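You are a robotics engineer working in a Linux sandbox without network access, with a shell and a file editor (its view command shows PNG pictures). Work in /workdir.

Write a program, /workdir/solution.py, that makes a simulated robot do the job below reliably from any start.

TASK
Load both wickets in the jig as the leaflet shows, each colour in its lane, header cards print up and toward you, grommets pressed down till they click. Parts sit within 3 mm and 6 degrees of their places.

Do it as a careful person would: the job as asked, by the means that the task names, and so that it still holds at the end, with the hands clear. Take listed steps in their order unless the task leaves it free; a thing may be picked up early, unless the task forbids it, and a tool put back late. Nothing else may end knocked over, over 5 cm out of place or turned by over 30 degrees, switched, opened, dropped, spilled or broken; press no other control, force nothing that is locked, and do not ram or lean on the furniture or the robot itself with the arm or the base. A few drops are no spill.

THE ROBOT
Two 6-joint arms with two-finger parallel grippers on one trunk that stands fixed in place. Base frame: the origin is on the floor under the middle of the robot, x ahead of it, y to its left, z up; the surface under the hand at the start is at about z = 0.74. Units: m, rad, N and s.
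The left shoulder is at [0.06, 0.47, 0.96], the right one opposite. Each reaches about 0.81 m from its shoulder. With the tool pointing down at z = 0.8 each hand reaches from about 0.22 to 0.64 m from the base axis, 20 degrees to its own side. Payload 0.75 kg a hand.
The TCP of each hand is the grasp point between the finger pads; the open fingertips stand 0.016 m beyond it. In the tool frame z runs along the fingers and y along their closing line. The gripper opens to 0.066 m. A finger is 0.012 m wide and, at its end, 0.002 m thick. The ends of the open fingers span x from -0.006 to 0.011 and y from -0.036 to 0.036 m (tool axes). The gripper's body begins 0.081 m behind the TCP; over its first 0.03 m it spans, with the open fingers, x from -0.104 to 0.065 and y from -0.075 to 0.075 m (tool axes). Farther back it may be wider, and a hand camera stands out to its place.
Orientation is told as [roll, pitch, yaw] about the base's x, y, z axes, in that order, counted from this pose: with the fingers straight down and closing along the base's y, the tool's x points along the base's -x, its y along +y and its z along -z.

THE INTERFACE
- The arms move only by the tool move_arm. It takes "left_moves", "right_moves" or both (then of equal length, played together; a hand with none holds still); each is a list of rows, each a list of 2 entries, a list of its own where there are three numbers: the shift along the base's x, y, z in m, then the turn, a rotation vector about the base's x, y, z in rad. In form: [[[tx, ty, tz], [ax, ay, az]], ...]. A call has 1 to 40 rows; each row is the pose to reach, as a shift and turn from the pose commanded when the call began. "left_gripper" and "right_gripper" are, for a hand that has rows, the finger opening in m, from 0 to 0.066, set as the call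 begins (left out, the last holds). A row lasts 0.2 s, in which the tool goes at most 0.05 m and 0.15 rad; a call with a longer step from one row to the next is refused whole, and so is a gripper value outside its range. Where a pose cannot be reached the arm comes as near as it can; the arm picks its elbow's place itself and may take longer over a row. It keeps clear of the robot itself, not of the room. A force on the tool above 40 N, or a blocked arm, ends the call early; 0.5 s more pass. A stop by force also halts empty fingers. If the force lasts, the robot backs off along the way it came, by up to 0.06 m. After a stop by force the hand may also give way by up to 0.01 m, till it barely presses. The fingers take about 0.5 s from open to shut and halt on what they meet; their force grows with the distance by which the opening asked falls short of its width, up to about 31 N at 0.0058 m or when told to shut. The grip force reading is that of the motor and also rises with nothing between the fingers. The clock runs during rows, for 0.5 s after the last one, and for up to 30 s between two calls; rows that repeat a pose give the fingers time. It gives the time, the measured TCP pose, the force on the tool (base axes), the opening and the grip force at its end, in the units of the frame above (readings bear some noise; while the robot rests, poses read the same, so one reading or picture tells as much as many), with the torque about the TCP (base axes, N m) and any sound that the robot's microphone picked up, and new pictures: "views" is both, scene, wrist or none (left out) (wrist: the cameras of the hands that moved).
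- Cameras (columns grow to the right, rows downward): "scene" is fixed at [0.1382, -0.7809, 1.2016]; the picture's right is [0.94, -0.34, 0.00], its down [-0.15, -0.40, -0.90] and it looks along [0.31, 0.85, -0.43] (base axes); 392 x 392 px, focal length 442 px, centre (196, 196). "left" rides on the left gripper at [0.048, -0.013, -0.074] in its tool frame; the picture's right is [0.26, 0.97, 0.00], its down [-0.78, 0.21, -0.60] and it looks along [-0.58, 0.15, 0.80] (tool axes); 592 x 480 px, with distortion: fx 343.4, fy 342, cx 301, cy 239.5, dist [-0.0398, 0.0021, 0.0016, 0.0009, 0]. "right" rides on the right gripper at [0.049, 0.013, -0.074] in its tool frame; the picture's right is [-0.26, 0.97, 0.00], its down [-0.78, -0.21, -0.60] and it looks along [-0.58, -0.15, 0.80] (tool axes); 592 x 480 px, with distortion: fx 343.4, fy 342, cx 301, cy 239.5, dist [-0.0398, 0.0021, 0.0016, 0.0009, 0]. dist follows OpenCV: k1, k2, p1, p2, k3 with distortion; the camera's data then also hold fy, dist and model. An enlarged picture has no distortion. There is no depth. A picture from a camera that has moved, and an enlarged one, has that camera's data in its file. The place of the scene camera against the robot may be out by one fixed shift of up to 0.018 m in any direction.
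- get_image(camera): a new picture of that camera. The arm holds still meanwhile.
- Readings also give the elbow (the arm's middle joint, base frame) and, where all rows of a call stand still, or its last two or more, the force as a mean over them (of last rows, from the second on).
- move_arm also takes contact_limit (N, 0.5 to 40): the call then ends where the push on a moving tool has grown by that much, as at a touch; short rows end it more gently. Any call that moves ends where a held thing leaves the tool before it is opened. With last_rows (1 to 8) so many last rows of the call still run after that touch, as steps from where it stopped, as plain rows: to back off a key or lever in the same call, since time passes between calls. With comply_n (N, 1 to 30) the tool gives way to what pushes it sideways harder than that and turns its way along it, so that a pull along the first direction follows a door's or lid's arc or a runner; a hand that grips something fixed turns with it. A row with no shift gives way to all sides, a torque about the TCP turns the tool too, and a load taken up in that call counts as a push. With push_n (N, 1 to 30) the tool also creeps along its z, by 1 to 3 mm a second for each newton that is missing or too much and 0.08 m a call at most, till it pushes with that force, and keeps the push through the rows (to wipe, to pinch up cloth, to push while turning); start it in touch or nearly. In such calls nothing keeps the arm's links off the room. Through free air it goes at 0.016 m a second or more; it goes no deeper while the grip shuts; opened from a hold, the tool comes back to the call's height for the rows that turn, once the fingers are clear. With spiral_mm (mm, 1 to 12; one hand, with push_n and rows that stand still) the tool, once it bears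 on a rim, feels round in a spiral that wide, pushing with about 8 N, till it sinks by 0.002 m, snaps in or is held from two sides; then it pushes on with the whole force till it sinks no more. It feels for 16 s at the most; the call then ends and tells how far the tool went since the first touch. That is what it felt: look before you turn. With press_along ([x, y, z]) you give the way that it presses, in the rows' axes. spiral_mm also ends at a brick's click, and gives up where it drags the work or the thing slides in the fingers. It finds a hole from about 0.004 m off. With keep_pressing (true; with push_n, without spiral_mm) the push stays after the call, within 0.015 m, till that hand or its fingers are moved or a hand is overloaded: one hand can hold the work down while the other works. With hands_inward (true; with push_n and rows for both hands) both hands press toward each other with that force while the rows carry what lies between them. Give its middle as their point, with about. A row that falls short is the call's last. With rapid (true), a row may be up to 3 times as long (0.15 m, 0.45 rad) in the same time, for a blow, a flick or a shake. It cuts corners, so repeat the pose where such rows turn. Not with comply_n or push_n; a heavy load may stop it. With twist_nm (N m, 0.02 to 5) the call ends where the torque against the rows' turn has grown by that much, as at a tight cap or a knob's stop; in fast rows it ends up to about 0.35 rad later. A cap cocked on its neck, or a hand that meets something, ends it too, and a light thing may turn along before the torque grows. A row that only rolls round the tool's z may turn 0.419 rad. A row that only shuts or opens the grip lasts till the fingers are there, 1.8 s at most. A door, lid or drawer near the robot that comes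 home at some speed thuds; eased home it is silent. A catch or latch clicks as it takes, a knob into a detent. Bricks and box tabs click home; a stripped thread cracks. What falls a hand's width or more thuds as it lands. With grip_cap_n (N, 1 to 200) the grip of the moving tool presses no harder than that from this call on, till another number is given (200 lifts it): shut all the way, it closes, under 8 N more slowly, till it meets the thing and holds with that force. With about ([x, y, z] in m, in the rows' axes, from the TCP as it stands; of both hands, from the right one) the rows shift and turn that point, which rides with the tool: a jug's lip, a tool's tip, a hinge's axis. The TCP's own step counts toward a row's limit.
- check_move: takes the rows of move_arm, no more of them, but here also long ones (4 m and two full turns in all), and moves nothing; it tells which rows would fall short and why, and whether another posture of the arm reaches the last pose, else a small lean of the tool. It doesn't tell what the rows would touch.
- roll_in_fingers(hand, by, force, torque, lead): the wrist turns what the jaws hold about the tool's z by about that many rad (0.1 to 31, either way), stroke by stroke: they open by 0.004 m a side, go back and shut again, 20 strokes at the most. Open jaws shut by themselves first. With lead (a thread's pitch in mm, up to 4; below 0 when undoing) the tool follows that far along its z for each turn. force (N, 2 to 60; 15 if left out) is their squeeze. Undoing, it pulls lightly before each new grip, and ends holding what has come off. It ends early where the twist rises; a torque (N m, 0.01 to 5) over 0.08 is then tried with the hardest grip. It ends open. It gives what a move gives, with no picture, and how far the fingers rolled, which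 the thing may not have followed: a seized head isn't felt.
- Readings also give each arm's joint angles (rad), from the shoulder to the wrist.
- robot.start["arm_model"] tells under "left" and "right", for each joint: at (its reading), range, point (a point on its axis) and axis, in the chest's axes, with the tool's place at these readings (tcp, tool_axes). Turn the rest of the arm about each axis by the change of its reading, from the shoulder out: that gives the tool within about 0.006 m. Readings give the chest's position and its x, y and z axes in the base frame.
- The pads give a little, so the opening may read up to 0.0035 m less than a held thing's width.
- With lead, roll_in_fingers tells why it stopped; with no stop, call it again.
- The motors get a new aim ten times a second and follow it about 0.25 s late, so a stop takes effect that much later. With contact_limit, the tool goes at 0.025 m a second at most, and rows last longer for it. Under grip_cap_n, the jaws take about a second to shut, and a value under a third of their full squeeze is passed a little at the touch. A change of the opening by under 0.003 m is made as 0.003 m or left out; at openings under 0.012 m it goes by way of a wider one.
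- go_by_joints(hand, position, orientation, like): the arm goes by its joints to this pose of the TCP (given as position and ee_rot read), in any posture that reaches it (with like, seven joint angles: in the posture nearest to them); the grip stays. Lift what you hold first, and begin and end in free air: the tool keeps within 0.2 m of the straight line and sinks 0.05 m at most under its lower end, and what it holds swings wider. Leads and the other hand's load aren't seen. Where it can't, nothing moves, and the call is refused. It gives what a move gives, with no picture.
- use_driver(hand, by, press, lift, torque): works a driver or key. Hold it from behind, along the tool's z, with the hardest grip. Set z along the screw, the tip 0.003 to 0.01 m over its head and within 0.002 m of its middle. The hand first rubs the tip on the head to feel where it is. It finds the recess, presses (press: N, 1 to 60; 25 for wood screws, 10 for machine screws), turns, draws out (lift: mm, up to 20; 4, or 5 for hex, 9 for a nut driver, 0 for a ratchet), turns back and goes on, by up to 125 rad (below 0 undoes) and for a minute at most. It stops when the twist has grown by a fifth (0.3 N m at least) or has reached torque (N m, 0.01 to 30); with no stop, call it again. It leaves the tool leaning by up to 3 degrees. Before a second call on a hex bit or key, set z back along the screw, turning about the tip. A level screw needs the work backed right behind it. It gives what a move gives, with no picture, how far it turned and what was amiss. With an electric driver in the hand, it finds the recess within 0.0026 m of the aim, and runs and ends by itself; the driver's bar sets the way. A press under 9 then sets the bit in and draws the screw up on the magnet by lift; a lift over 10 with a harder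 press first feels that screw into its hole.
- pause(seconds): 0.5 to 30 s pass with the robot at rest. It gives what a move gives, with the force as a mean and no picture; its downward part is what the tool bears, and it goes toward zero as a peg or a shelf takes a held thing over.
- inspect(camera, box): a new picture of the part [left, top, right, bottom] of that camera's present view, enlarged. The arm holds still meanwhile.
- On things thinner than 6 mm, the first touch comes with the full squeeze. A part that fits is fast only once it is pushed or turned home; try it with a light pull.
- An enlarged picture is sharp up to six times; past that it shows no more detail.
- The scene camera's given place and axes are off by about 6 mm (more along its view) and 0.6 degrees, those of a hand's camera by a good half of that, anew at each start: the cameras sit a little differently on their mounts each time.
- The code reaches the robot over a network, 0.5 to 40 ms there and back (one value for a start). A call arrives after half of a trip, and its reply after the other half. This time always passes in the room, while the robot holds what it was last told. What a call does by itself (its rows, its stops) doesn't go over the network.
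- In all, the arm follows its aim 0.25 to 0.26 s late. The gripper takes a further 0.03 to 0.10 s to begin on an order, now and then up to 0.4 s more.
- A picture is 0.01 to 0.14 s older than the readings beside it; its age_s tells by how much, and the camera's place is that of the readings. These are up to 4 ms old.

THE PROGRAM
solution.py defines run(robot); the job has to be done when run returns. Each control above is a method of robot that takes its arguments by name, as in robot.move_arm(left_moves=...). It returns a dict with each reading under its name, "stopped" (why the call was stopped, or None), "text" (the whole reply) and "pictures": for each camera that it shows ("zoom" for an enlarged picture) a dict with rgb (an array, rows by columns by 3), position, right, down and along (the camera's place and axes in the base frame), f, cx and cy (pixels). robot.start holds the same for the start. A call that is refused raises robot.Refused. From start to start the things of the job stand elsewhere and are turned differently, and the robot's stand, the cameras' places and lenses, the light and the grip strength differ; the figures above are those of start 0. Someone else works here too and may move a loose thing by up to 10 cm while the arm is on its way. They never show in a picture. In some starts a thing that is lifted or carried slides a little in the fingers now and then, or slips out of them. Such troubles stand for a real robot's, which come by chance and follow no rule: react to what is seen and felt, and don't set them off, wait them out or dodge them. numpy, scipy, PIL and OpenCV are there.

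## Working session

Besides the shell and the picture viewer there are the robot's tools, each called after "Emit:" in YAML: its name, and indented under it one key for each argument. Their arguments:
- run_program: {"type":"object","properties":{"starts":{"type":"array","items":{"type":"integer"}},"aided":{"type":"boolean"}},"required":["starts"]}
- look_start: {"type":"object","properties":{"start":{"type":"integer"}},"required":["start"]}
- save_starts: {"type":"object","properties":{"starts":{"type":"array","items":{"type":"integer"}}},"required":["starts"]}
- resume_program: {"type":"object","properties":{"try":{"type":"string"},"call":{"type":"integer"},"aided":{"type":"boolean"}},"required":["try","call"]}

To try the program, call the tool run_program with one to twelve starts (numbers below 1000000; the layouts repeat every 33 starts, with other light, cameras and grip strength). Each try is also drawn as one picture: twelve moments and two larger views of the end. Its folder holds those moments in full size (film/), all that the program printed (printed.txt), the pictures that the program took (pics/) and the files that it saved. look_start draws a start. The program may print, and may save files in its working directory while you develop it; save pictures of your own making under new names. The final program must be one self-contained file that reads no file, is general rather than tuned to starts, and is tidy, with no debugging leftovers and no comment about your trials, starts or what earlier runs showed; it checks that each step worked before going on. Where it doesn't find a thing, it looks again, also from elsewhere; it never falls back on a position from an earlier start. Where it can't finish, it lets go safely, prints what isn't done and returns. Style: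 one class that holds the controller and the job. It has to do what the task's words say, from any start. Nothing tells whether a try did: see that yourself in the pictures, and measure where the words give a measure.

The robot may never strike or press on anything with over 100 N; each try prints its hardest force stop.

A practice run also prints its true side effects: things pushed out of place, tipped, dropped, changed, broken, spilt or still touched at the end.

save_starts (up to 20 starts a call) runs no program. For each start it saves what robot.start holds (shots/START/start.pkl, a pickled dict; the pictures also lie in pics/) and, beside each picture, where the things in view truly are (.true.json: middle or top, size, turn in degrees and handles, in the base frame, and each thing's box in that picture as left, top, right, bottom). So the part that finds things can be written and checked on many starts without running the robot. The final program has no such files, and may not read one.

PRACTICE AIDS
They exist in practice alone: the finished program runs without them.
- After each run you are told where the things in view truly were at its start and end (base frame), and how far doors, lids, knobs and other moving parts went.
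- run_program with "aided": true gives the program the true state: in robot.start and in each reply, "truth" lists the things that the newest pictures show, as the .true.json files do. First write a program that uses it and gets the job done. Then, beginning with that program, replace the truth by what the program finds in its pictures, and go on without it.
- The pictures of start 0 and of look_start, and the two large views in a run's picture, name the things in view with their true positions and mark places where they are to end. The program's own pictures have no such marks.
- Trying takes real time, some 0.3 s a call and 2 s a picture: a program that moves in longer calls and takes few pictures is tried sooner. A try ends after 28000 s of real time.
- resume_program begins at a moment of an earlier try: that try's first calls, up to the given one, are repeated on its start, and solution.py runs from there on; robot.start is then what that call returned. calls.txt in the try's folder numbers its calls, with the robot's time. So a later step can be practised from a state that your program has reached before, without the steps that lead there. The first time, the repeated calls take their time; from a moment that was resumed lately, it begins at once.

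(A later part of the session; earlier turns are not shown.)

```bash
cd /workdir; sed -n 1,420p dev/core.py
```

```text
"""Loads two wire wickets in the jig: wickets, backing cards, bag wads, header cards, grommets.

Each arm first calibrates itself against the jig with its hand camera. From then on all poses are
in the jig's frame: the origin lies on the table under the middle between the two slots, x points
away from the robot and z up. Things are found by colour, measured by fitting their edges, and
measured again in the fingers before they are set in.
"""
from contextlib import suppress
from itertools import product
from types import SimpleNamespace as Record

import cv2
import numpy as np
from scipy.optimize import least_squares
from scipy.spatial.transform import Rotation

SIDES = ("left", "right")

# ---- The robot (m, rad) ----
UPPER_ARM, FOREARM, HAND, JOINT_AXES = (0.05955, 0.0, 0.3), 0.3, 0.1998, (2, 1, 1, 2, 1, 2)
# How far a joint's command must lead its reading against its load and its friction, at lift angles 0 and 1.
SAG = np.array([[0, -13.5, -5.5, 0, -1.5, 0], [0, -27.5, -5.5, 0, -1.5, 0]]) * 1e-3
PLAY = np.array([[1.3, 10, 2, 1.2, 0.3, 1.2], [1.3, 16, 2, 1.2, 0.3, 1.2]]) * 1e-3
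STIFFNESS = np.array([43, 265, 227, 10, 37, 10])  # N m per rad
DOWN = np.diag([-1.0, 1.0, -1.0, 1.0])  # the tool pointing down and facing along x
TIP = np.array([0.0036, 0.0, 0.0151])  # midway between the fingertips, in the tool frame
EYE = np.array([0.048, 0.0, -0.074])  # about where a hand's camera is
OPEN, TRUNK_FRONT, MOST_BEND, MOST_LEAN = 0.066, 0.15, 2.35, 0.92
# A finger's cross-sections from the tip up: z, x range, and y range beyond half the opening.
FINGER = np.array([[0.0151, -0.0013, 0.0085, 0.0, 0.0019],
                   [-0.0399, -0.0207, 0.0196, 0.0051, 0.0254],
                   [-0.0520, -0.0270, 0.0290, 0.0065, 0.0280],
                   [-0.0810, -0.0270, 0.0270, 0.0080, 0.0280]])

# ---- The things of the job (m); a flat part's origin lies under the middle between its holes ----
TABLE_Z, JIG_TOP, REST_TOP, SLOT_FLOOR, LANE_Y, LEG_Y = 0.74, 0.026, 0.014, 0.005, 0.052, 0.016
LEG_RADIUS, HOLE_RADIUS, BORE_RADIUS = 0.002, 0.003, 0.0021
CHAMFER, SQUASH = 0.001, 0.0046  # of a grommet: its rims, and the share by which a newton of grip flattens it
LEAFLET_SLOPE = np.radians(63)
RIBS = ((-0.116, -0.102), (0.004, 0.018), (0.088, 0.124))  # along a card rest
BOXES = {
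    "pedestal": ((-0.200, -0.800, 0), (0.190, 0.800, 0.105)),  # the robot's own, which the hands must keep off
    "jig": ((-0.195, -0.100, 0), (0.045, 0.100, JIG_TOP)),
    "leaflet": ((0, -0.210, 0), (0.200, 0.210, 0.265)),
    "holder": ((-0.022, -0.032, 0), (0.022, 0.032, 0.026)),
    "rest": ((-0.130, -0.018, 0), (0.130, 0.018, 0.003)),
    "wicket": ((-0.002, -0.018, 0), (0.002, 0.018, 0.082)),
    "backing": ((-0.170, -0.028, 0), (0.016, 0.028, 0.004)),
    "blue": ((-0.170, -0.028, 0), (0.016, 0.028, 0.014)),
    "pink": ((-0.170, -0.028, 0), (0.016, 0.028, 0.014)),
    "header": ((-0.026, -0.028, 0), (0.016, 0.028, 0.004)),
    "grommet": ((-0.007, -0.007, 0), (0.007, 0.007, 0.012)),
}
BOXES = {kind: np.array(box, float) for kind, box in BOXES.items()}
LEG_TOP = SLOT_FLOOR + BOXES["wicket"][1, 2]
PROP = BOXES["wicket"] + np.outer((-1, 1), (0.004, 0.004, 0))  # legs too thick to pass between a part's spheres
SQUEEZE = {"backing": 12, "header": 12, "grommet": 9}  # N; cards and rubber are held gently
# How far a held part may have moved along and about the tool's axes, or a twisted wicket along and about its own.
STEADY, SLID = (0.002, 0.0007, 0.002, 0.015, 0.04, 0.015), (0.004, 0.001, 0.005, 0.03, 0.15, 0.1)
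COCKED, TWISTED = (0.0015, 0.0007, 0.0015, 0.03, 0.2, 0.03), (0.0005, 0.0005, 0.0002, 0.012, 0.025, 0.12)
# What it costs, against an awkward hold, to put a part down on its way, and to brush against what is loaded.
DETOUR, LAST_RESORT = 2.0, 100.0
COUNTS = {"blue": 2, "pink": 2, "backing": 2, "header": 2, "holder": 2, "grommet": 4, "wicket": 2}
TABLE = np.array([[-0.42, -0.72], [0.32, 0.66]])  # where things are looked for
BEHIND_JIG = np.array([[0.06, -0.25], [0.32, 0.25]])  # where the leaflet's foot is looked for
WADS, CARDS = ("blue", "pink"), ("backing", "header")
FLAT = WADS + CARDS
LABEL = np.array([[0.024, -0.026, JIG_TOP], [0.041, 0.026, JIG_TOP]])  # about a lane's middle
SLOT = np.array([[-0.00275, -0.0184, JIG_TOP], [0.00275, 0.0184, JIG_TOP]])
# Colours against the table's: log red/green, log blue/green, least log brightness.
COLOURS = {"jig": (0.25, -0.30, -0.9), "holder": (0.30, -0.28, -0.9), "rest": (0.28, -0.23, -0.9),
           "backing": (0.33, -0.38, -0.9), "blue": (-0.31, 0.28, -0.7), "pink": (0.35, 0.15, -0.6),
           "header": (0.06, 0.04, 0.2), "leaflet": (0.06, 0.04, 0.05), "grommet": (0.92, -0.03, -1.9)}

# ---- Where the cameras look; y and yaw count toward the arm's own side ----
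# For the calibration: x and y on the jig, the distance, and the hand's yaw and lean in degrees.
JIG_VIEWS = ((-0.06, 0, 0.30, -30, -10), (-0.04, 0, 0.26, -70, 0), (-0.03, 0.03, 0.24, -20, 20),
             (-0.02, 0.02, 0.22, 25, 0), (-0.06, 0.03, 0.27, 70, -15), (-0.05, 0, 0.26, 140, -35),
             (-0.01, -0.02, 0.22, -50, 25), (0, 0.04, 0.21, 0, -5), (-0.05, 0, 0.32, 10, 10),
             (-0.05, 0, 0.30, -50, -20), (-0.05, 0.05, 0.28, 45, -20))
# For the survey: x and y in the robot's base frame.
TABLE_VIEWS = ((0.33, 0.04), (0.56, 0.04), (0.57, 0.24), (0.33, 0.26), (0.33, 0.47), (0.54, 0.44))


def frame(shift=(0, 0, 0), turn=(0, 0, 0)):
    """Pose matrices from shifts and rotation vectors."""
    shift, turn = np.broadcast_arrays(np.asarray(shift, float), np.asarray(turn, float))
    pose = np.zeros(shift.shape[:-1] + (4, 4))
    rotation = Rotation.from_rotvec(np.array(turn).reshape(-1, 3)).as_matrix()
    pose[..., :3, :3] = rotation.reshape(shift.shape + (3,))
    pose[..., :3, 3] = shift
    pose[..., 3, 3] = 1
    return pose


def spin(axis, angle):
    """Pose matrices that turn about one coordinate axis."""
    pose = np.tile(np.eye(4), np.shape(angle) + (1, 1))
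    i, j = (axis + 1) % 3, (axis + 2) % 3
    pose[..., i, i] = pose[..., j, j] = np.cos(angle)
    pose[..., j, i] = np.sin(angle)
    pose[..., i, j] = -pose[..., j, i]
    return pose


def twist(pose):
    """Shifts and rotation vectors of pose matrices, six numbers each."""
    turn = Rotation.from_matrix(pose[..., :3, :3].reshape(-1, 3, 3)).as_rotvec()
    return np.concatenate([pose[..., :3, 3], turn.reshape(pose.shape[:-2] + (3,))], -1)


def inverse(pose):
    result = np.array(pose)
    result[..., :3, :3] = np.swapaxes(pose[..., :3, :3], -1, -2)
    result[..., :3, 3] = -np.einsum("...ij,...j->...i", result[..., :3, :3], pose[..., :3, 3])
    return result


def apply(pose, points):
    """Carries one point, or a list of points, by one pose or by many."""
    points = np.asarray(points, pose.dtype)
    if points.ndim == 1:
        return pose[..., :3, :3] @ points + pose[..., :3, 3]
    return points @ np.swapaxes(pose[..., :3, :3], -1, -2) + pose[..., None, :3, 3]


def raised(pose, height):
    return frame((0, 0, height)) @ pose


def length(vectors):
    return np.linalg.norm(vectors, axis=-1)


def heading(pose):
    return np.arctan2(pose[..., 1, 0], pose[..., 0, 0])


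def wrap(angle):
    return (angle + np.pi) % (2 * np.pi) - np.pi


def grid(*axes):
    """All combinations of the given values, one per row."""
    return np.stack(np.meshgrid(*axes, indexing="ij"), -1).reshape(-1, len(axes))


def corners(box):
    return grid(*np.transpose(box))


def middle_of(kind, pose):
    return apply(pose, BOXES[kind].mean(0))


def grounded(kind, pose):
    """A part's pose shifted till its middle is over the origin and it touches the ground."""
    points = apply(pose, corners(BOXES[kind]))
    return frame(-np.append(points.mean(0)[:2], points[:, 2].min())) @ pose


def seats(kind):
    """The ways in which a part can rest on a level top, the steadiest first."""
    tilts = {"wicket": (np.pi / 2, 0), "grommet": (0, np.pi / 2)}.get(kind, [0])
    return [grounded(kind, spin(1, tilt)) for tilt in tilts]


def levelled(kind, pose):
    """A flat part's pose once its high side has come down."""
    points = apply(pose, corners(BOXES[kind]))
    return frame(np.append(points.mean(0)[:2], points[:, 2].min()), (0, 0, heading(pose))) @ seats(kind)[0]


def wedged(pose):
    """The poses in which a wicket can stick on one corner between the ends of its slot, from its upright pose."""
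    tilts = np.radians(np.r_[-75:-14:3, 15:76:3])
    corner = np.outer(np.sign(tilts), (0, -SLOT[1, 1], 0))
    sunk = (spin(0, 2 * tilts) @ frame(corner))[:, :3, 3]  # a square corner keeps to the half circle under the rims
    return raised(pose, JIG_TOP - SLOT_FLOOR) @ frame(sunk) @ spin(0, tilts) @ frame(-corner)


def hanging(kind, pose):
    """The poses in which a part can stick on the legs on its way down, tail low, from its pose at home."""
    rises, tilts = grid(np.arange(0, LEG_TOP - pose[2, 3], 0.002), np.radians(np.arange(30))).T
    poses = frame(np.outer(rises, (0, 0, 1))) @ pose @ spin(1, -tilts)
    return poses[rises + BOXES[kind][0, 0] * np.sin(tilts) > -0.002]


def planes(points):
    """The six outward planes of a block whose eight corners are ordered as by corners()."""
    block, result = points.reshape(2, 2, 2, 3), []
    for axis, end in product(range(3), range(2)):
        face = block.take(end, axis).reshape(4, 3)
        normal = np.cross(face[3] - face[0], face[2] - face[1])
        normal *= np.sign(normal @ (face.mean(0) - points.mean(0))) / length(normal)
        result.append(np.append(normal, -(face @ normal).max()))
    return np.array(result)


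def blocks(kind):
    """The corners of the convex blocks that make up a thing."""
    points = corners(BOXES[kind])
    if kind == "leaflet":
        points[:4, 0] = points[:4, 2] / np.tan(LEAFLET_SLOPE)
    if kind == "rest":
        return [points] + [grid(rib, BOXES[kind][:, 1], (0, REST_TOP)) for rib in RIBS]
    if kind == "wicket":
        return [points * (1, LEG_RADIUS / points[-1, 1], 1) + (0, y, 0) for y in (LEG_Y, -LEG_Y)]
    return [points]


def solids_of(things):
    """The planes of all blocks of these things."""
    solids = [planes(apply(thing.pose, block)) for thing in things for block in blocks(thing.kind)]
    return np.array(solids).reshape(-1, 6, 4)


def finger_blocks(opening):
    """The corners of the blocks that make up both fingers, in the tool frame."""
    return np.array([[(cut[1 + i], side * (opening / 2 + cut[3 + j]), cut[0])
                      for i, j, cut in product(range(2), range(2), FINGER[n:n + 2])]
                     for n, side in product(range(len(FINGER) - 1), (1, -1))])


def hidden(eye, points, solids):
    """Which points lie behind any of the solids, as seen from the eye."""
    if not len(solids):
        return np.zeros(len(points), bool)
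    height = solids[..., :3] @ eye + solids[..., 3]
    rate = np.einsum("spk,nk->nsp", solids[..., :3], points - eye)
    crossing = -height / np.where(abs(rate) < 1e-12, 1e-12, rate)
    enter = np.where(rate < 0, crossing, 0).max(-1)
    leave = np.where(rate >= 0, crossing, 0.99).min(-1)
    return (enter < leave).any(-1)


def ground(spots, solids):
    """The height of the table, or of the highest solid, at each spot."""
    heights = np.zeros(spots.shape[:-1])
    for solid in solids:
        up = solid[:, 2] > -1e-9
        slopes = np.where(up, np.maximum(solid[:, 2], 1e-9), solid[:, 2])
        levels = -(spots[..., :2] @ solid[:, :2].T + solid[:, 3]) / slopes
        top, bottom = levels[..., up].min(-1), levels[..., ~up].max(-1)
        heights = np.where(top > bottom, np.maximum(heights, top), heights)
    return heights


def relief_of(solids, area):
    """A map of the heights in and round an area (low and high x, y)."""
    xs, ys = (np.arange(low - 0.1, high + 0.1, 0.002) for low, high in np.transpose(area))
    heights = np.float32(ground(grid(xs, ys), solids)).reshape(len(xs), -1)
    return Record(heights=heights, corner=np.float32([xs[0], ys[0]]), cell=0.002)


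def ring(centre, radius, count=16):
    """A level circle as a list of short segments."""
    angle = np.linspace(0, 2 * np.pi, count + 1)
    radius *= 1 + (np.pi / count) ** 2 / 2  # the segments' middles lie on the circle
    points = np.add(centre, radius * np.stack([np.cos(angle), np.sin(angle), 0 * angle], -1))
    return list(zip(points, points[1:]))


def rod_sides(start, end, radius, eye):
    """The two outlines of a cylinder as seen from the eye."""
    start, end = np.array(start, float), np.array(end, float)
    across = np.cross(end - start, eye - start)
    across *= radius / (length(across) + 1e-12)
    return [(start + across, end + across), (start - across, end - across)]


def box_edges(box, eye):
    """The edges of a box that the eye can see; a box without height gives its four sides."""
    facing = np.array([eye < box[0], eye > box[1]])
    edges = []
    for axis, i, j in product(range(3), range(2), range(2)):
        u, v = (axis + 1) % 3, (axis + 2) % 3
        if box[1, axis] > box[0, axis] and (facing[i, u] or facing[j, v]):
            edge = box.copy()
            edge[:, u], edge[:, v] = box[i, u], box[j, v]
            edges.append(edge)
    return list(np.unique(edges, axis=0)) if edges else []


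def outline(kind, eye):
    """The segments that a thing shows to the eye, in the thing's frame."""
    if kind == "fingers":
        return [block[[a, b]] for block in finger_blocks(OPEN)[:2] for a, b in ((0, 1), (0, 4), (6, 7))]
    if kind == "leaflet":
        return [blocks(kind)[0][[a, b]] for a, b in ((0, 1), (0, 2), (2, 3))]
    top = BOXES[kind][1, 2]
    if kind == "wicket":
        legs = [((0, y, 0.004), (0, y, top - LEG_RADIUS)) for y in (LEG_Y, -LEG_Y)]
        edges = rod_sides((0, -0.013, LEG_RADIUS), (0, 0.013, LEG_RADIUS), LEG_RADIUS, eye)
        for foot, head in legs:
            sides = rod_sides(foot, head, LEG_RADIUS, eye)
            across = sides[0][1] - head
            up = np.cross(eye - head, across) / length(eye - head)
            up *= np.sign(up[2])
            arc = [head + np.cos(a) * across + np.sin(a) * up for a in np.linspace(0, np.pi, 7)]
            bend = [(0, foot[1], LEG_RADIUS) + np.cos(a) * across * np.sign(across[1] * foot[1]) - np.sin(a) * up
                    for a in np.linspace(0, np.pi / 2, 5)]
            edges += sides + list(zip(arc, arc[1:])) + list(zip(bend, bend[1:]))
        return edges
    if kind == "grommet":
        radius = BOXES[kind][1, 0]
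        face, rim, far_rim = abs(top * (eye[2] < top / 2) - np.array([top, top - CHAMFER, CHAMFER]))
        edges = rod_sides((0, 0, rim), (0, 0, far_rim), radius, eye) + ring((0, 0, rim), radius, 24)
        edges += [edge for edge in ring((0, 0, far_rim), radius, 24) if (edge[0] + edge[1])[:2] @ eye[:2] > 0]
        if not 0 < eye[2] < top:
            edges += ring((0, 0, face), radius - CHAMFER, 12) + ring((0, 0, face), BORE_RADIUS, 12)
        return edges
    edges = box_edges(BOXES[kind], eye)
    if kind in FLAT:
        edges += ring((0, LEG_Y, top), HOLE_RADIUS) + ring((0, -LEG_Y, top), HOLE_RADIUS)
    if kind == "jig":
        for y in (LANE_Y, -LANE_Y):
            edges += box_edges(LABEL + (0, y, 0), eye)
            far = -np.sign(eye[0]) * SLOT[1, 0]  # a slot's far side shows two edges, so it is left out
            edges += [edge for edge in box_edges(SLOT + (0, y, 0), eye) if not (edge[:, 0] == far).all()]
    return edges


def project(view, points):
    """Pixels of points that are given in the camera's frame."""
    return points[..., :2] / np.maximum(points[..., 2:], 1e-3) * view.focal + view.centre


def silhouette(view, camera, solids):
    """Which pixels of a view show any of the solids; camera is the camera's pose in their frame."""
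    rows, columns = view.image.shape[:2]
    pixels = grid(np.arange(1.5, rows, 4), np.arange(1.5, columns, 4))[:, ::-1]
    rays = np.column_stack([(pixels - view.centre) / view.focal, np.ones(len(pixels))])
    covered = hidden(camera[:3, 3], apply(camera, rays), solids)
    return cv2.resize(covered.reshape(rows // 4, -1).astype(np.float32), (columns, rows)) > 0.5


def sample(image, pixels):
    """Interpolated values of an image; zero outside it."""
    flat = np.ascontiguousarray(pixels, np.float32).reshape(-1, pixels.shape[-2], 2)
    return cv2.remap(image, flat, None, cv2.INTER_LINEAR).reshape(pixels.shape[:-1] + image.shape[2:])


def values_at(view, image, points):
    """The values of an image that is laid out like a view, where the view shows these points."""
    return sample(image, project(view, apply(inverse(view.camera), points))[None])[0]


class Trouble(Exception):
    """A step didn't work."""


class WicketLoader:
    """The controller and the job."""

    def __init__(self, robot):
        self.robot = robot
        # A fit or a plan that has nothing to go on ends in one of the last three.
        self.failures = (Trouble, robot.Refused, ValueError, IndexError, cv2.error)
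        self.random = np.random.default_rng(0)
        self.arms = [self.describe_arm(side, robot.start) for side in SIDES]
        self.things, self.lanes, self.places = [], [], []
        self.active, self.last_seen, self.snaps = self.arms[0], np.zeros(3), 0
        self.patience = 70  # how many more patches of the table may be searched
        self.read(robot.start)

    # ---------------------------------------------------------------- kinematics

    @staticmethod
    def describe_arm(side, start):
        """What is known of an arm before its calibration."""
        model, picture = start["arm_model"][side], start["pictures"][side]
        joints = [0, 1, 3, 4, 5, 6]
        mirror = -1 if side == "left" else 1
        tool = frame(start[side + "_position"], Rotation.from_euler("xyz", start[side + "_ee_rot"]).as_rotvec())
        axes = Rotation.from_matrix(np.transpose([picture[key] for key in ("right", "down", "along")]))
        mount = inverse(tool @ DOWN) @ frame(picture["position"], axes.as_rotvec())
        centre = np.array([picture["cx"], picture["cy"]]) - 0.5
        lens = np.array([[picture["f"], 0, centre[0]], [0, picture["fy"], centre[1]], [0, 0, 1]])
        ideal = np.array([[picture["f"], 0, centre[0]], [0, picture["f"], centre[1]], [0, 0, 1]])
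        rectify = cv2.initUndistortRectifyMap(lens, np.array(picture["dist"], float), None, ideal,
                                              picture["rgb"].shape[1::-1], cv2.CV_32FC1)
        return Record(side=side, outward=-mirror, joints=joints, signs=np.array([mirror, 1, 1, mirror, 1, mirror]),
                      limits=np.array(model["range"])[joints],
                      shoulder=np.add(model["point"][1], start["chest position"]),
                      base=frame((0, 0, -TABLE_Z)), offsets=np.zeros(6), mount=mount, given_mount=mount,
                      focal=picture["f"], centre=centre, rectify=rectify, table_colour=None,
                      command=None, ways=np.zeros(6), held=None, grip=None, width=0.0, sightings=[], shunned=[])

    @staticmethod
    def links(arm, q):
        """The frames of the six joints and of the tool in the base frame."""
        steps = [arm.shoulder, (0, 0, 0), UPPER_ARM, (0, 0, FOREARM), (0, 0, 0), (0, 0, 0)]
        pose, result = np.eye(4), []
        for joint, (step, axis) in enumerate(zip(steps, JOINT_AXES)):
            turn = spin(axis, q[..., joint])
            turn[..., :3, 3] = step
            pose = pose @ turn
            result.append(pose)
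        return result + [pose @ frame((0, 0, HAND))]

    def jacobian(self, arm, q, point=(0, 0, 0)):
        """How a point of the tool shifts and the tool turns with each joint, in the base frame."""
        *links, tool = self.links(arm, q)
        axes = np.array([link[:3, axis] for link, axis in zip(links, JOINT_AXES)])
        levers = apply(tool, point) - np.array([link[:3, 3] for link in links])
        return np.vstack([np.cross(axes, levers).T, axes.T])

    def tool(self, arm, q=None):
        """The tool's true pose at these joint readings, or at the present ones."""
        return arm.base @ self.links(arm, (arm.q if q is None else q) + arm.offsets)[-1]

    @staticmethod
    def joints_for(arm, poses):
        """Joint readings that give these true tool poses, and the room (rad) left to the arm's limits."""
        poses = inverse(arm.base) @ poses
        x, y, z = np.moveaxis(poses[..., :3, 3] - HAND * poses[..., :3, 2] - arm.shoulder, -1, 0)
        upper, crank = length(UPPER_ARM), np.arctan2(UPPER_ARM[0], UPPER_ARM[2])
        cosine = (x * x + y * y + z * z - upper ** 2 - FOREARM ** 2) / (2 * upper * FOREARM)
        bend = np.arccos(np.clip(cosine, -1, np.cos(0.2)))
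```

```bash
cd /workdir; sed -n 420,800p dev/core.py
```

```text
        bend = np.arccos(np.clip(cosine, -1, np.cos(0.2)))
        swing = np.arctan2(y, x)
        lift = np.arctan2(np.hypot(x, y), z) - np.arctan2(FOREARM * np.sin(bend), upper + FOREARM * np.cos(bend))
        wrist = spin(1, -lift - bend) @ spin(2, -swing) @ poses
        q = np.stack([swing, lift - crank, bend + crank, np.arctan2(wrist[..., 1, 2], wrist[..., 0, 2]),
                      np.arccos(np.clip(wrist[..., 2, 2], -1, 1)), np.arctan2(wrist[..., 2, 1], -wrist[..., 2, 0])], -1)
        q = q - arm.offsets
        room = np.minimum(q - arm.limits[:, 0], arm.limits[:, 1] - q).min(-1)
        room = np.minimum.reduce([room, np.cos(0.2) - cosine + 0.02, q[..., 4] - 0.25, 1.9 - abs(q[..., 3]),
                                  MOST_BEND - q[..., 2], 3 * (x + arm.shoulder[0] - TRUNK_FRONT)])
        return np.clip(q, arm.limits[:, 0] + 0.02, arm.limits[:, 1] - 0.02), room - 0.02

    def read(self, reply):
        """Takes over the readings of a reply; the joint and tool readings are weighed together."""
        self.reply = reply
        self.snaps += any(sound in str(reply.get("heard")) for sound in ("snap", "click"))
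        weights = np.repeat([1 / 0.00013, 1 / 0.0006], 3)
        for arm in self.arms:
            q = np.array(reply[arm.side + "_joint angles"])[arm.joints] * arm.signs
            tool, jacobian = self.links(arm, q)[-1], self.jacobian(arm, q) * weights[:, None]
            turn = Rotation.from_euler("xyz", reply[arm.side + "_ee_rot"]).as_matrix() @ (DOWN @ inverse(tool))[:3, :3]
            error = np.append(reply[arm.side + "_position"] - tool[:3, 3], Rotation.from_matrix(turn).as_rotvec())
            information = jacobian.T @ jacobian + np.eye(6) / 0.0006 ** 2
            arm.q = q + np.linalg.solve(information, jacobian.T @ (error * weights))
            arm.opening = reply[arm.side + "_gripper_width"]
            if arm.held:
                arm.held.pose = self.tool(arm) @ arm.grip
        return reply

    # ---------------------------------------------------------------- motion

    @staticmethod
    def lead(q, ways):
        """How far the command must be ahead of joints that move these ways."""
        sag, play = (table[0] + np.clip(q[1], -0.3, 1.2) * (table[1] - table[0]) for table in (SAG, PLAY))
        return sag + ways * play

    def anchor(self, arm):
        """Makes the commanded pose known by commanding the present one outright."""
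        command = arm.q + self.lead(arm.q, 0)
        pose = self.links(arm, command)[-1]
        arm.command, arm.ways = arm.q, np.zeros(6)
        with suppress(self.robot.Refused):
            self.read(self.robot.go_by_joints(
                hand=arm.side, position=pose[:3, 3].tolist(),
                orientation=Rotation.from_matrix((pose @ DOWN)[:3, :3]).as_euler("xyz").tolist(),
                like=list(self.reply[arm.side + "_joint angles"])))
            arm.command = command

    def follow(self, arm, waypoints, stride=0.04, opening=None, **options):
        """Commands the joint waypoints in turn, at most stride m a row."""
        rows, last = [], arm.command
        for waypoint in waypoints:
            poses = self.links(arm, np.linspace(last, waypoint, 9))[-1]
            steps = twist(inverse(poses[:-1]) @ poses[1:])
            count = 8 * max(length(steps[:, :3]).max() / stride, length(steps[:, 3:]).max() / (3.2 * stride))
            rows += list(np.linspace(last, waypoint, max(1, int(np.ceil(count))) + 1)[1:])
            last = waypoint
        if opening is not None:
            options[arm.side + "_gripper"] = float(opening)
        while rows:
            start = self.links(arm, arm.command)[-1]
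            poses = self.links(arm, np.array(rows[:40]))[-1]
            turns = twist(poses @ inverse(start))[:, 3:]
            count = int(np.argmax(np.append(length(turns) > 2.6, True)))
            moves = np.stack([poses[:, :3, 3] - start[:3, 3], turns], 1)[:count].tolist()
            self.read(self.robot.move_arm(**{arm.side + "_moves": moves}, **options))
            arm.command, rows = rows[count - 1], rows[count:]
            if self.reply["stopped"]:
                reason = self.reply["stopped"]
                if arm.held and "left the tool" in reason:
                    self.lose(arm)
                self.anchor(arm)
                raise Trouble(f"the {arm.side} arm was stopped: {reason}")

    def commands(self, arm, path, extra=0.0):
        """The commands that take the joints from where they are through these readings."""
        commands = []
        for last, q in zip([arm.q, *path], path):
            arm.ways = np.where(abs(q - last) > 0.0003, np.sign(q - last), arm.ways)
            commands += [stop + self.lead(stop, arm.ways) + extra for stop in ((q,) if commands else (last, q))]
        return commands

    def glide(self, arm, pose, stride=0.008, opening=None):
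        """Moves the tool straight to a pose. What the command leads by beyond the rule is kept up."""
        start = self.tool(arm)
        step = twist(inverse(start) @ pose)
        count = int(max(length(step[:3]), length(step[3:]) / 5) / stride) + 1
        shares = np.arange(1, count + 1)[:, None] / count
        path = self.joints_for(arm, start @ frame(shares * step[:3], shares * step[3:]))[0]
        commands = self.commands(arm, path, np.clip(arm.command - arm.q - self.lead(arm.q, arm.ways), -0.012, 0.012))
        self.follow(arm, commands + commands[-1:] * 2, opening=opening)

    def rise(self, arm, height, stride=0.008, opening=None):
        """Moves the tool straight up, or down."""
        self.glide(arm, raised(self.tool(arm), height), stride, opening)

    def nod(self, arm, height):
        """Lifts or lowers the tool by the shoulder alone, whose friction then can't throw it off sideways."""
        before, step = self.lead(arm.q, arm.ways), np.zeros(6)
        step[1] = height / self.jacobian(arm, arm.q)[2, 1]
        arm.ways[1] = np.sign(step[1])
        self.follow(arm, [arm.command + step + self.lead(arm.q, arm.ways) - before] * 2, 0.008)

    def miss(self, arm, pose, point):
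        """The shift of a point that rides with the tool, and the turn, still needed to reach a tool pose."""
        tool = self.tool(arm)
        return np.append(apply(pose, point) - apply(tool, point), twist(pose @ inverse(tool))[3:])

    def settle(self, arm, pose, point=TIP):
        """Brings the tool to within a few millimetres of a pose in free air."""
        for attempt in range(7):
            miss = self.miss(arm, pose, point)
            if length(miss[:3]) < 0.0025 + 0.0003 * attempt and length(miss[3:]) < 0.02:
                return
            if attempt == 3:
                self.anchor(arm)
            self.glide(arm, pose)
        raise Trouble(f"the {arm.side} arm stays off its aim")

    def correction(self, arm, pose, point):
        """A step of the joints with little friction against a point's level miss, at the price of a slight lean."""
        light, weights, step = [0, 3, 4, 5], np.array([1, 1, 0, 0.02, 0.02, 0.1]), np.zeros(6)
        miss = self.miss(arm, pose, point).reshape(2, 3) @ arm.base[:3, :3]
        jacobian = self.jacobian(arm, arm.q, point)[:, light]
        step[light] = np.linalg.lstsq(jacobian * weights[:, None], miss.ravel() * weights, None)[0]
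        arm.ways = np.where(abs(step) > 0.0003, np.sign(step), arm.ways)
        return 0.7 * np.clip(step, -0.02, 0.02)

    def trim(self, arm, pose, point, tolerance, attempts=12):
        """Takes out a point's level miss."""
        for attempt in range(attempts):
            if length(self.miss(arm, pose, point)[:2]) < tolerance * (1 + attempt / 12):
                return
            self.follow(arm, [arm.command + self.correction(arm, pose, point)] * 2)

    def sink(self, arm, pose, point, stride=0.002):
        """Lowers the tool till a point is at a pose's height. False if it stays above."""
        for _ in range(3):
            if self.miss(arm, pose, point)[2] < -0.001:
                self.rise(arm, self.miss(arm, pose, point)[2], stride)
        return self.miss(arm, pose, point)[2] > -0.002

    def approach(self, arm, pose, point, tolerance):
        """Comes down on a pose in small steps, so that all joints are under way and a point is on its line."""
        self.settle(arm, raised(pose, 0.008), point)
        for height, slack in ((0.004, 1.6), (0, 1)):
            self.rise(arm, min(self.miss(arm, pose, point)[2] + height, -0.001), 0.002)
            self.trim(arm, pose, point, slack * tolerance)

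    def set_fingers(self, arm, opening, squeeze=200):
        self.follow(arm, [arm.command] * 3, opening=opening, grip_cap_n=squeeze)

    # ---------------------------------------------------------------- collisions

    def of_kind(self, *kinds):
        return [thing for thing in self.things if thing.kind in kinds]

    def solids(self, without=()):
        """The solids of all known things but the given ones."""
        return solids_of(thing for thing in self.things if not any(thing is other for other in without))

    def loaded(self):
        """The solids of the parts that are in their places."""
        return solids_of(thing for thing in self.things if thing.placed)

    @staticmethod
    def hand_spheres(opening):
        """Spheres (x, y, z, radius) that cover the gripper, in the tool frame."""
        spheres = []
        for rise in (0.001, 0.004, 0.009, 0.015, 0.023, 0.033, 0.046, 0.062, 0.080):
            z = TIP[2] - rise
            front, rear, inner, outer = (np.interp(-z, -FINGER[:, 0], column) for column in FINGER[:, 1:].T)
            radius = (outer - inner) / 2
            for x, side in product(np.linspace(front + radius, rear - radius, 3), (1, -1)):
                spheres.append((x, side * (opening / 2 + inner + radius), z, radius))
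        spheres += [(x, y, -0.096, 0.020) for x, y in grid((-0.014, 0.014), np.linspace(-0.061, 0.061, 7))]
        spheres += [(0.054, y, -0.083, 0.016) for y in (-0.015, 0, 0.015)] + [(0.035, 0, -0.09, 0.01)]
        spheres += [(x, y, -0.118, 0.025) for x, y in grid((-0.085, -0.06), (-0.008, 0.008))]
        spheres += [(0, 0, z, 0.042) for z in (-0.135, -0.17, -0.205)]
        return np.array(spheres)

    @staticmethod
    def part_spheres(kind, pose):
        """Spheres that cover a part at this pose."""
        low, high = BOXES[kind]
        radius = (high - low).min() / 2
        spots = [np.linspace(a + radius, b - radius, 1 + int(np.ceil((b - a - 2 * radius) / 0.012 - 1e-6)))
                 for a, b in zip(low, high)]
        centres = apply(pose, grid(*spots))
        return np.column_stack([centres, np.full(len(centres), radius)])

    @staticmethod
    def clearance(poses, spheres, solids, floor=0.0):
        """The least gap between the spheres, carried by each pose, and the solids or the floor."""
        centres = apply(poses.astype(np.float32), spheres[:, :3])
        gap = centres[..., 2] - floor
        bounds = corners([centres.reshape(-1, 3).min(0), centres.reshape(-1, 3).max(0)])
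        for solid in solids.astype(np.float32):
            if (bounds @ solid[:, :3].T + solid[:, 3]).min(0).max() < 0.07:
                gap = np.minimum(gap, np.maximum.reduce([centres @ plane[:3] + plane[3] for plane in solid]))
        return (gap - spheres[:, 3]).min(-1)

    def travel(self, arm, goal, opening=None):
        """Goes through free air to these joint readings, rising as far as the way needs."""
        spheres = self.hand_spheres(max(arm.opening, opening or 0))
        if arm.held:
            spheres = np.vstack([spheres, self.part_spheres(arm.held.kind, arm.grip)])
        solids = self.solids(without=[arm.held])
        ends = self.tool(arm, np.array([arm.q, goal]))
        best = None
        for height in (0, 0.06, 0.09, 0.12, 0.15, 0.18, 0.22, 0.26):
            lifted = frame(np.outer(np.maximum(height - ends[:, 2, 3], 0), (0, 0, 1))) @ ends
            high = [q if np.allclose(pose, end) else self.joints_for(arm, pose)[0]
                    for q, pose, end in zip((arm.q, goal), lifted, ends)]
            gap = self.clearance(self.tool(arm, np.linspace(*high, 40)), spheres, solids).min()
            if best is None or gap > best[0] + 0.002:
                best = gap, high
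            if gap > 0.025:
                break
        route = [arm.q, *best[1], goal]
        route = [q for last, q in zip(route, route[1:]) if abs(q - last).max() > 1e-6] + [goal]
        self.follow(arm, self.commands(arm, route), 0.025 if arm.held else 0.045, opening)

    def park(self, arm):
        """Takes an arm out of the way, high on its own side."""
        pose = arm.base @ frame((0.27, arm.outward * 0.52, TABLE_Z + 0.26)) @ DOWN
        goal = self.joints_for(arm, pose)[0]
        if abs(goal - arm.q).max() > 0.15:
            self.travel(arm, goal)

    def take_turn(self, arm):
        """Parks the other arm, so that this one has the table to itself."""
        for other in self.arms:
            if other is not arm:
                self.park(other)
        self.active = arm

    # ---------------------------------------------------------------- pictures

    def look(self, arm):
        """A rectified picture from the hand's camera, with what is needed to measure in it."""
        self.follow(arm, [arm.command], views="wrist")
        picture = self.reply["pictures"][arm.side]
        image = cv2.remap(np.float32(picture["rgb"]), *arm.rectify, cv2.INTER_CUBIC, borderMode=cv2.BORDER_REPLICATE)
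        view = Record(arm=arm, q=arm.q, opening=arm.opening, image=cv2.GaussianBlur(image, (0, 0), 0.7),
                      focal=arm.focal, centre=arm.centre, camera=self.tool(arm) @ arm.mount, masked=False)
        self.mask_fingers(view)
        return view

    @staticmethod
    def mask_fingers(view):
        """Notes which pixels of a view show the room, not the fingers."""
        fingers = np.array([planes(block) for block in finger_blocks(view.opening)])
        view.free = cv2.erode(np.float32(~silhouette(view, view.arm.mount, fingers)), np.ones((9, 9)), borderValue=0)

    def mask_known(self, view):
        """Blanks out the leaflet and the edges of all known things in a view, lest they pass for a lost thing."""
        solids, view.masked = self.solids(), True
        leaflet = silhouette(view, view.camera, solids_of(self.of_kind("leaflet")))
        view.free *= cv2.erode(np.float32(~leaflet), np.ones((15, 15)))
        for thing in self.things:
            points = self.visible_edges(view, thing.kind, thing.pose, solids, 2)[0]
            for column, row in project(view, apply(inverse(view.camera) @ thing.pose, points)):
                cv2.circle(view.free, (round(column), round(row)), 2, 0, -1)

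    def learn_table_colour(self, view):
        """Takes the commonest near-grey colour on the table as the camera's white balance."""
        arm = view.arm
        spots = apply(arm.base, grid(np.arange(0.22, 0.6, 0.004), np.arange(-0.4, 0.5, 0.004), [TABLE_Z]))
        shades = np.log(values_at(view, view.image, spots)[values_at(view, view.free, spots) > 0.9] + 4)
        tints = shades[:, [0, 2]] - shades[:, 1:2]
        counts, reds, blues = np.histogram2d(*tints.T, np.arange(-0.2, 0.14, 0.01))
        red, blue = np.unravel_index(cv2.GaussianBlur(counts, (0, 0), 1.5).argmax(), counts.shape)
        common = length(tints - (reds[red] + 0.005, blues[blue] + 0.005)) < 0.035
        arm.table_colour = np.percentile(shades[common], 60, axis=0).astype(np.float32)

    @staticmethod
    def likeness(view, kind):
        """How well each pixel has the thing's colour, from -1 to 1; 0 where the fingers are."""
        red, green, blue = cv2.split(np.log(np.maximum(view.image, 0) + 4) - view.arm.table_colour)
        want_red, want_blue, darkest = COLOURS[kind]
        red, blue, strength = red - green, blue - green, float(np.hypot(want_red, want_blue))
        along, across = (red * want_red + blue * want_blue) / strength, (red * want_blue - blue * want_red) / strength
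        glare = np.clip((view.image.min(-1) - 190) / 50, 0, 1) * (kind in WADS)
        miss = np.maximum(0.55 * strength * (1 - glare) - along, 0) + np.maximum(along - 1.3 * strength - 0.05, 0)
        miss = (miss / 0.06) ** 2 + (across / (0.1 if darkest > 0 else 0.05 + 0.12 * strength) / (1 + glare)) ** 2
        miss += (np.minimum(green - darkest, 0) / 0.1) ** 2
        return (2 * np.exp(-miss / 2) - 1) * view.free

    @staticmethod
    def edge_field(image, free):
        """Per pixel, the direction of any edge as a doubled-angle vector of length up to 1."""
        dx, dy = (cv2.Sobel(image, cv2.CV_32F, *order, scale=1 / 8) for order in ((1, 0), (0, 1)))
        xx, yy, xy = ((a * b) @ np.ones(3, np.float32) for a, b in ((dx, dx), (dy, dy), (dx, dy)))
        return np.dstack([xx - yy, 2 * xy]) * (free / (xx + yy + 60))[..., None]

    # ---------------------------------------------------------------- measuring

    @staticmethod
    def visible_edges(view, kind, pose, solids, spacing):
        """Points on a thing's visible edges, about spacing pixels apart, and the edges' directions."""
        eye = view.camera[:3, 3]
        local_eye = apply(inverse(pose), eye)
        points, directions = [np.zeros((0, 3))], [np.zeros((0, 3))]
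        for start, end in outline(kind, local_eye):
            span, distance = length(end - start), length((start + end) / 2 - local_eye)
            slant = np.sqrt(max(1 - ((end - start) @ ((start + end) / 2 - local_eye) / span / distance) ** 2, 0))
            count = max(1, int(span * slant / distance * view.focal / spacing))
            points.append(start + np.outer((np.arange(count) + 0.5) / count, end - start))
            directions.append(np.tile((end - start) / span, (count, 1)))
        points, directions = np.vstack(points), np.vstack(directions)
        seen = ~hidden(eye, apply(pose, points), solids)
        return points[seen], directions[seen]

    def locate(self, kind, guess, views, spread, pivot=None, without=()):
        """Fits a thing's edges to the views.

        spread holds the six standard deviations of the guess along and about the pivot's axes.
        The result tells the pose, the share of visible edge points that met an edge (support),
        their number, the share of the top that has the right colour, and the fit's information.
        """
        pivot = guess @ frame(BOXES[kind].mean(0)) if pivot is None else pivot
        spread, seat = np.asarray(spread, float), inverse(pivot) @ guess
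        solids = self.solids(without) if kind != "fingers" else np.zeros((0, 6, 4))
        clues = [self.clues(view, kind, guess, solids) for view in views]
        shifts = self.random.normal(size=(1500, 6)) * spread
        shifts[0] = 0
        for blur, scatter in ((6, 0.3), (3, 0.12), (2, 0.05), (1.2, 0)):
            poses = pivot @ frame(shifts[:, :3], shifts[:, 3:]) @ seat
            score = sum(self.agreement(clue, poses, blur) for clue in clues)
            score = score / max(score.max(), 1e-6) - 0.004 * ((shifts / spread) ** 2).sum(1)
            best = shifts[np.argsort(-score)[:40]]
            shifts = np.repeat(best, 20, 0)
            shifts += self.random.normal(size=shifts.shape) * spread * scatter
            shifts[::20] = best
        starts = (best[0], best[12], np.zeros(6))
        fits = [self.refine(kind, clues, pivot, seat, shift, spread, solids) for shift in starts]
        return max(fits, key=lambda fit: fit.merit)

    def clues(self, view, kind, pose, solids):
        """What one view offers for finding a thing near this pose."""
        eye, (low, high) = view.camera[:3, 3], BOXES.get(kind, (0, 0))
        free = view.free if kind != "fingers" else cv2.erode(np.ones_like(view.free), np.ones((9, 9)), borderValue=0)
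        points, directions = self.visible_edges(view, kind, pose, solids, 12)
        clue = Record(view=view, free=free, points=points, directions=directions, colour=None)
        if kind == "wicket":  # the glints along the wire would pass for its edges
            clue.view = Record(**vars(view))
            clue.view.image = cv2.morphologyEx(view.image, cv2.MORPH_OPEN, np.ones((5, 5)))
        if kind == "wicket" and not view.arm.held and (view.masked or pose[2, 2] < 0.7):
            # Dropped wire is known by being thin.
            size = 2 * int(3 * LEG_RADIUS * view.focal / length(middle_of(kind, pose) - eye)) + 3
            clue.thin = view.image - cv2.medianBlur(np.uint8(np.clip(view.image, 0, 255)), size)
            contrast = cv2.blur(clue.thin ** 2 @ np.ones(3, np.float32), (3, 3))
            clue.colour = (contrast - 60) / (contrast + 60) * free
            face = np.vstack([grid([0], [LEG_Y, -LEG_Y], np.linspace(0.008, 0.078, 10)),
                              grid([0], np.linspace(-0.012, 0.012, 5), [LEG_RADIUS])])
        elif kind in COLOURS and kind != "leaflet" and view.arm.table_colour is not None:
            inset = np.linspace(0.2, 0.8, 4) if kind == "grommet" else np.linspace(0.06, 0.94, 6)
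            clue.colour, face = self.likeness(view, kind), low + grid(inset, inset, [1]) * (high - low)
        if clue.colour is not None:
            clue.face = face[~hidden(eye, apply(pose, face), solids)]
            clue.colour = clue.colour if len(clue.face) else None
        clue.field = self.edge_field(clue.view.image, free)
        return clue

    @staticmethod
    def agreement(clue, poses, blur):
        """How well a view's edges and colours agree with each of the poses."""
        if not len(clue.points):
            return np.zeros(len(poses))
        poses = (inverse(clue.view.camera) @ poses).astype(np.float32)
        pixels = project(clue.view, apply(poses, clue.points))
        du, dv = np.moveaxis(project(clue.view, apply(poses, clue.points + 0.001 * clue.directions)) - pixels, -1, 0)
        field = sample(cv2.GaussianBlur(clue.field, (0, 0), blur), pixels)
        match = (field[..., 0] * (dv * dv - du * du) - field[..., 1] * 2 * du * dv) / (du * du + dv * dv + 1e-9)
        score = match.sum(1) * (1 + blur / 2)
        if clue.colour is not None:
            face = project(clue.view, apply(poses, clue.face))
            colour = sample(cv2.GaussianBlur(clue.colour, (0, 0), blur / 2), face)
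            score += 0.4 * len(clue.points) * colour.mean(1)
```

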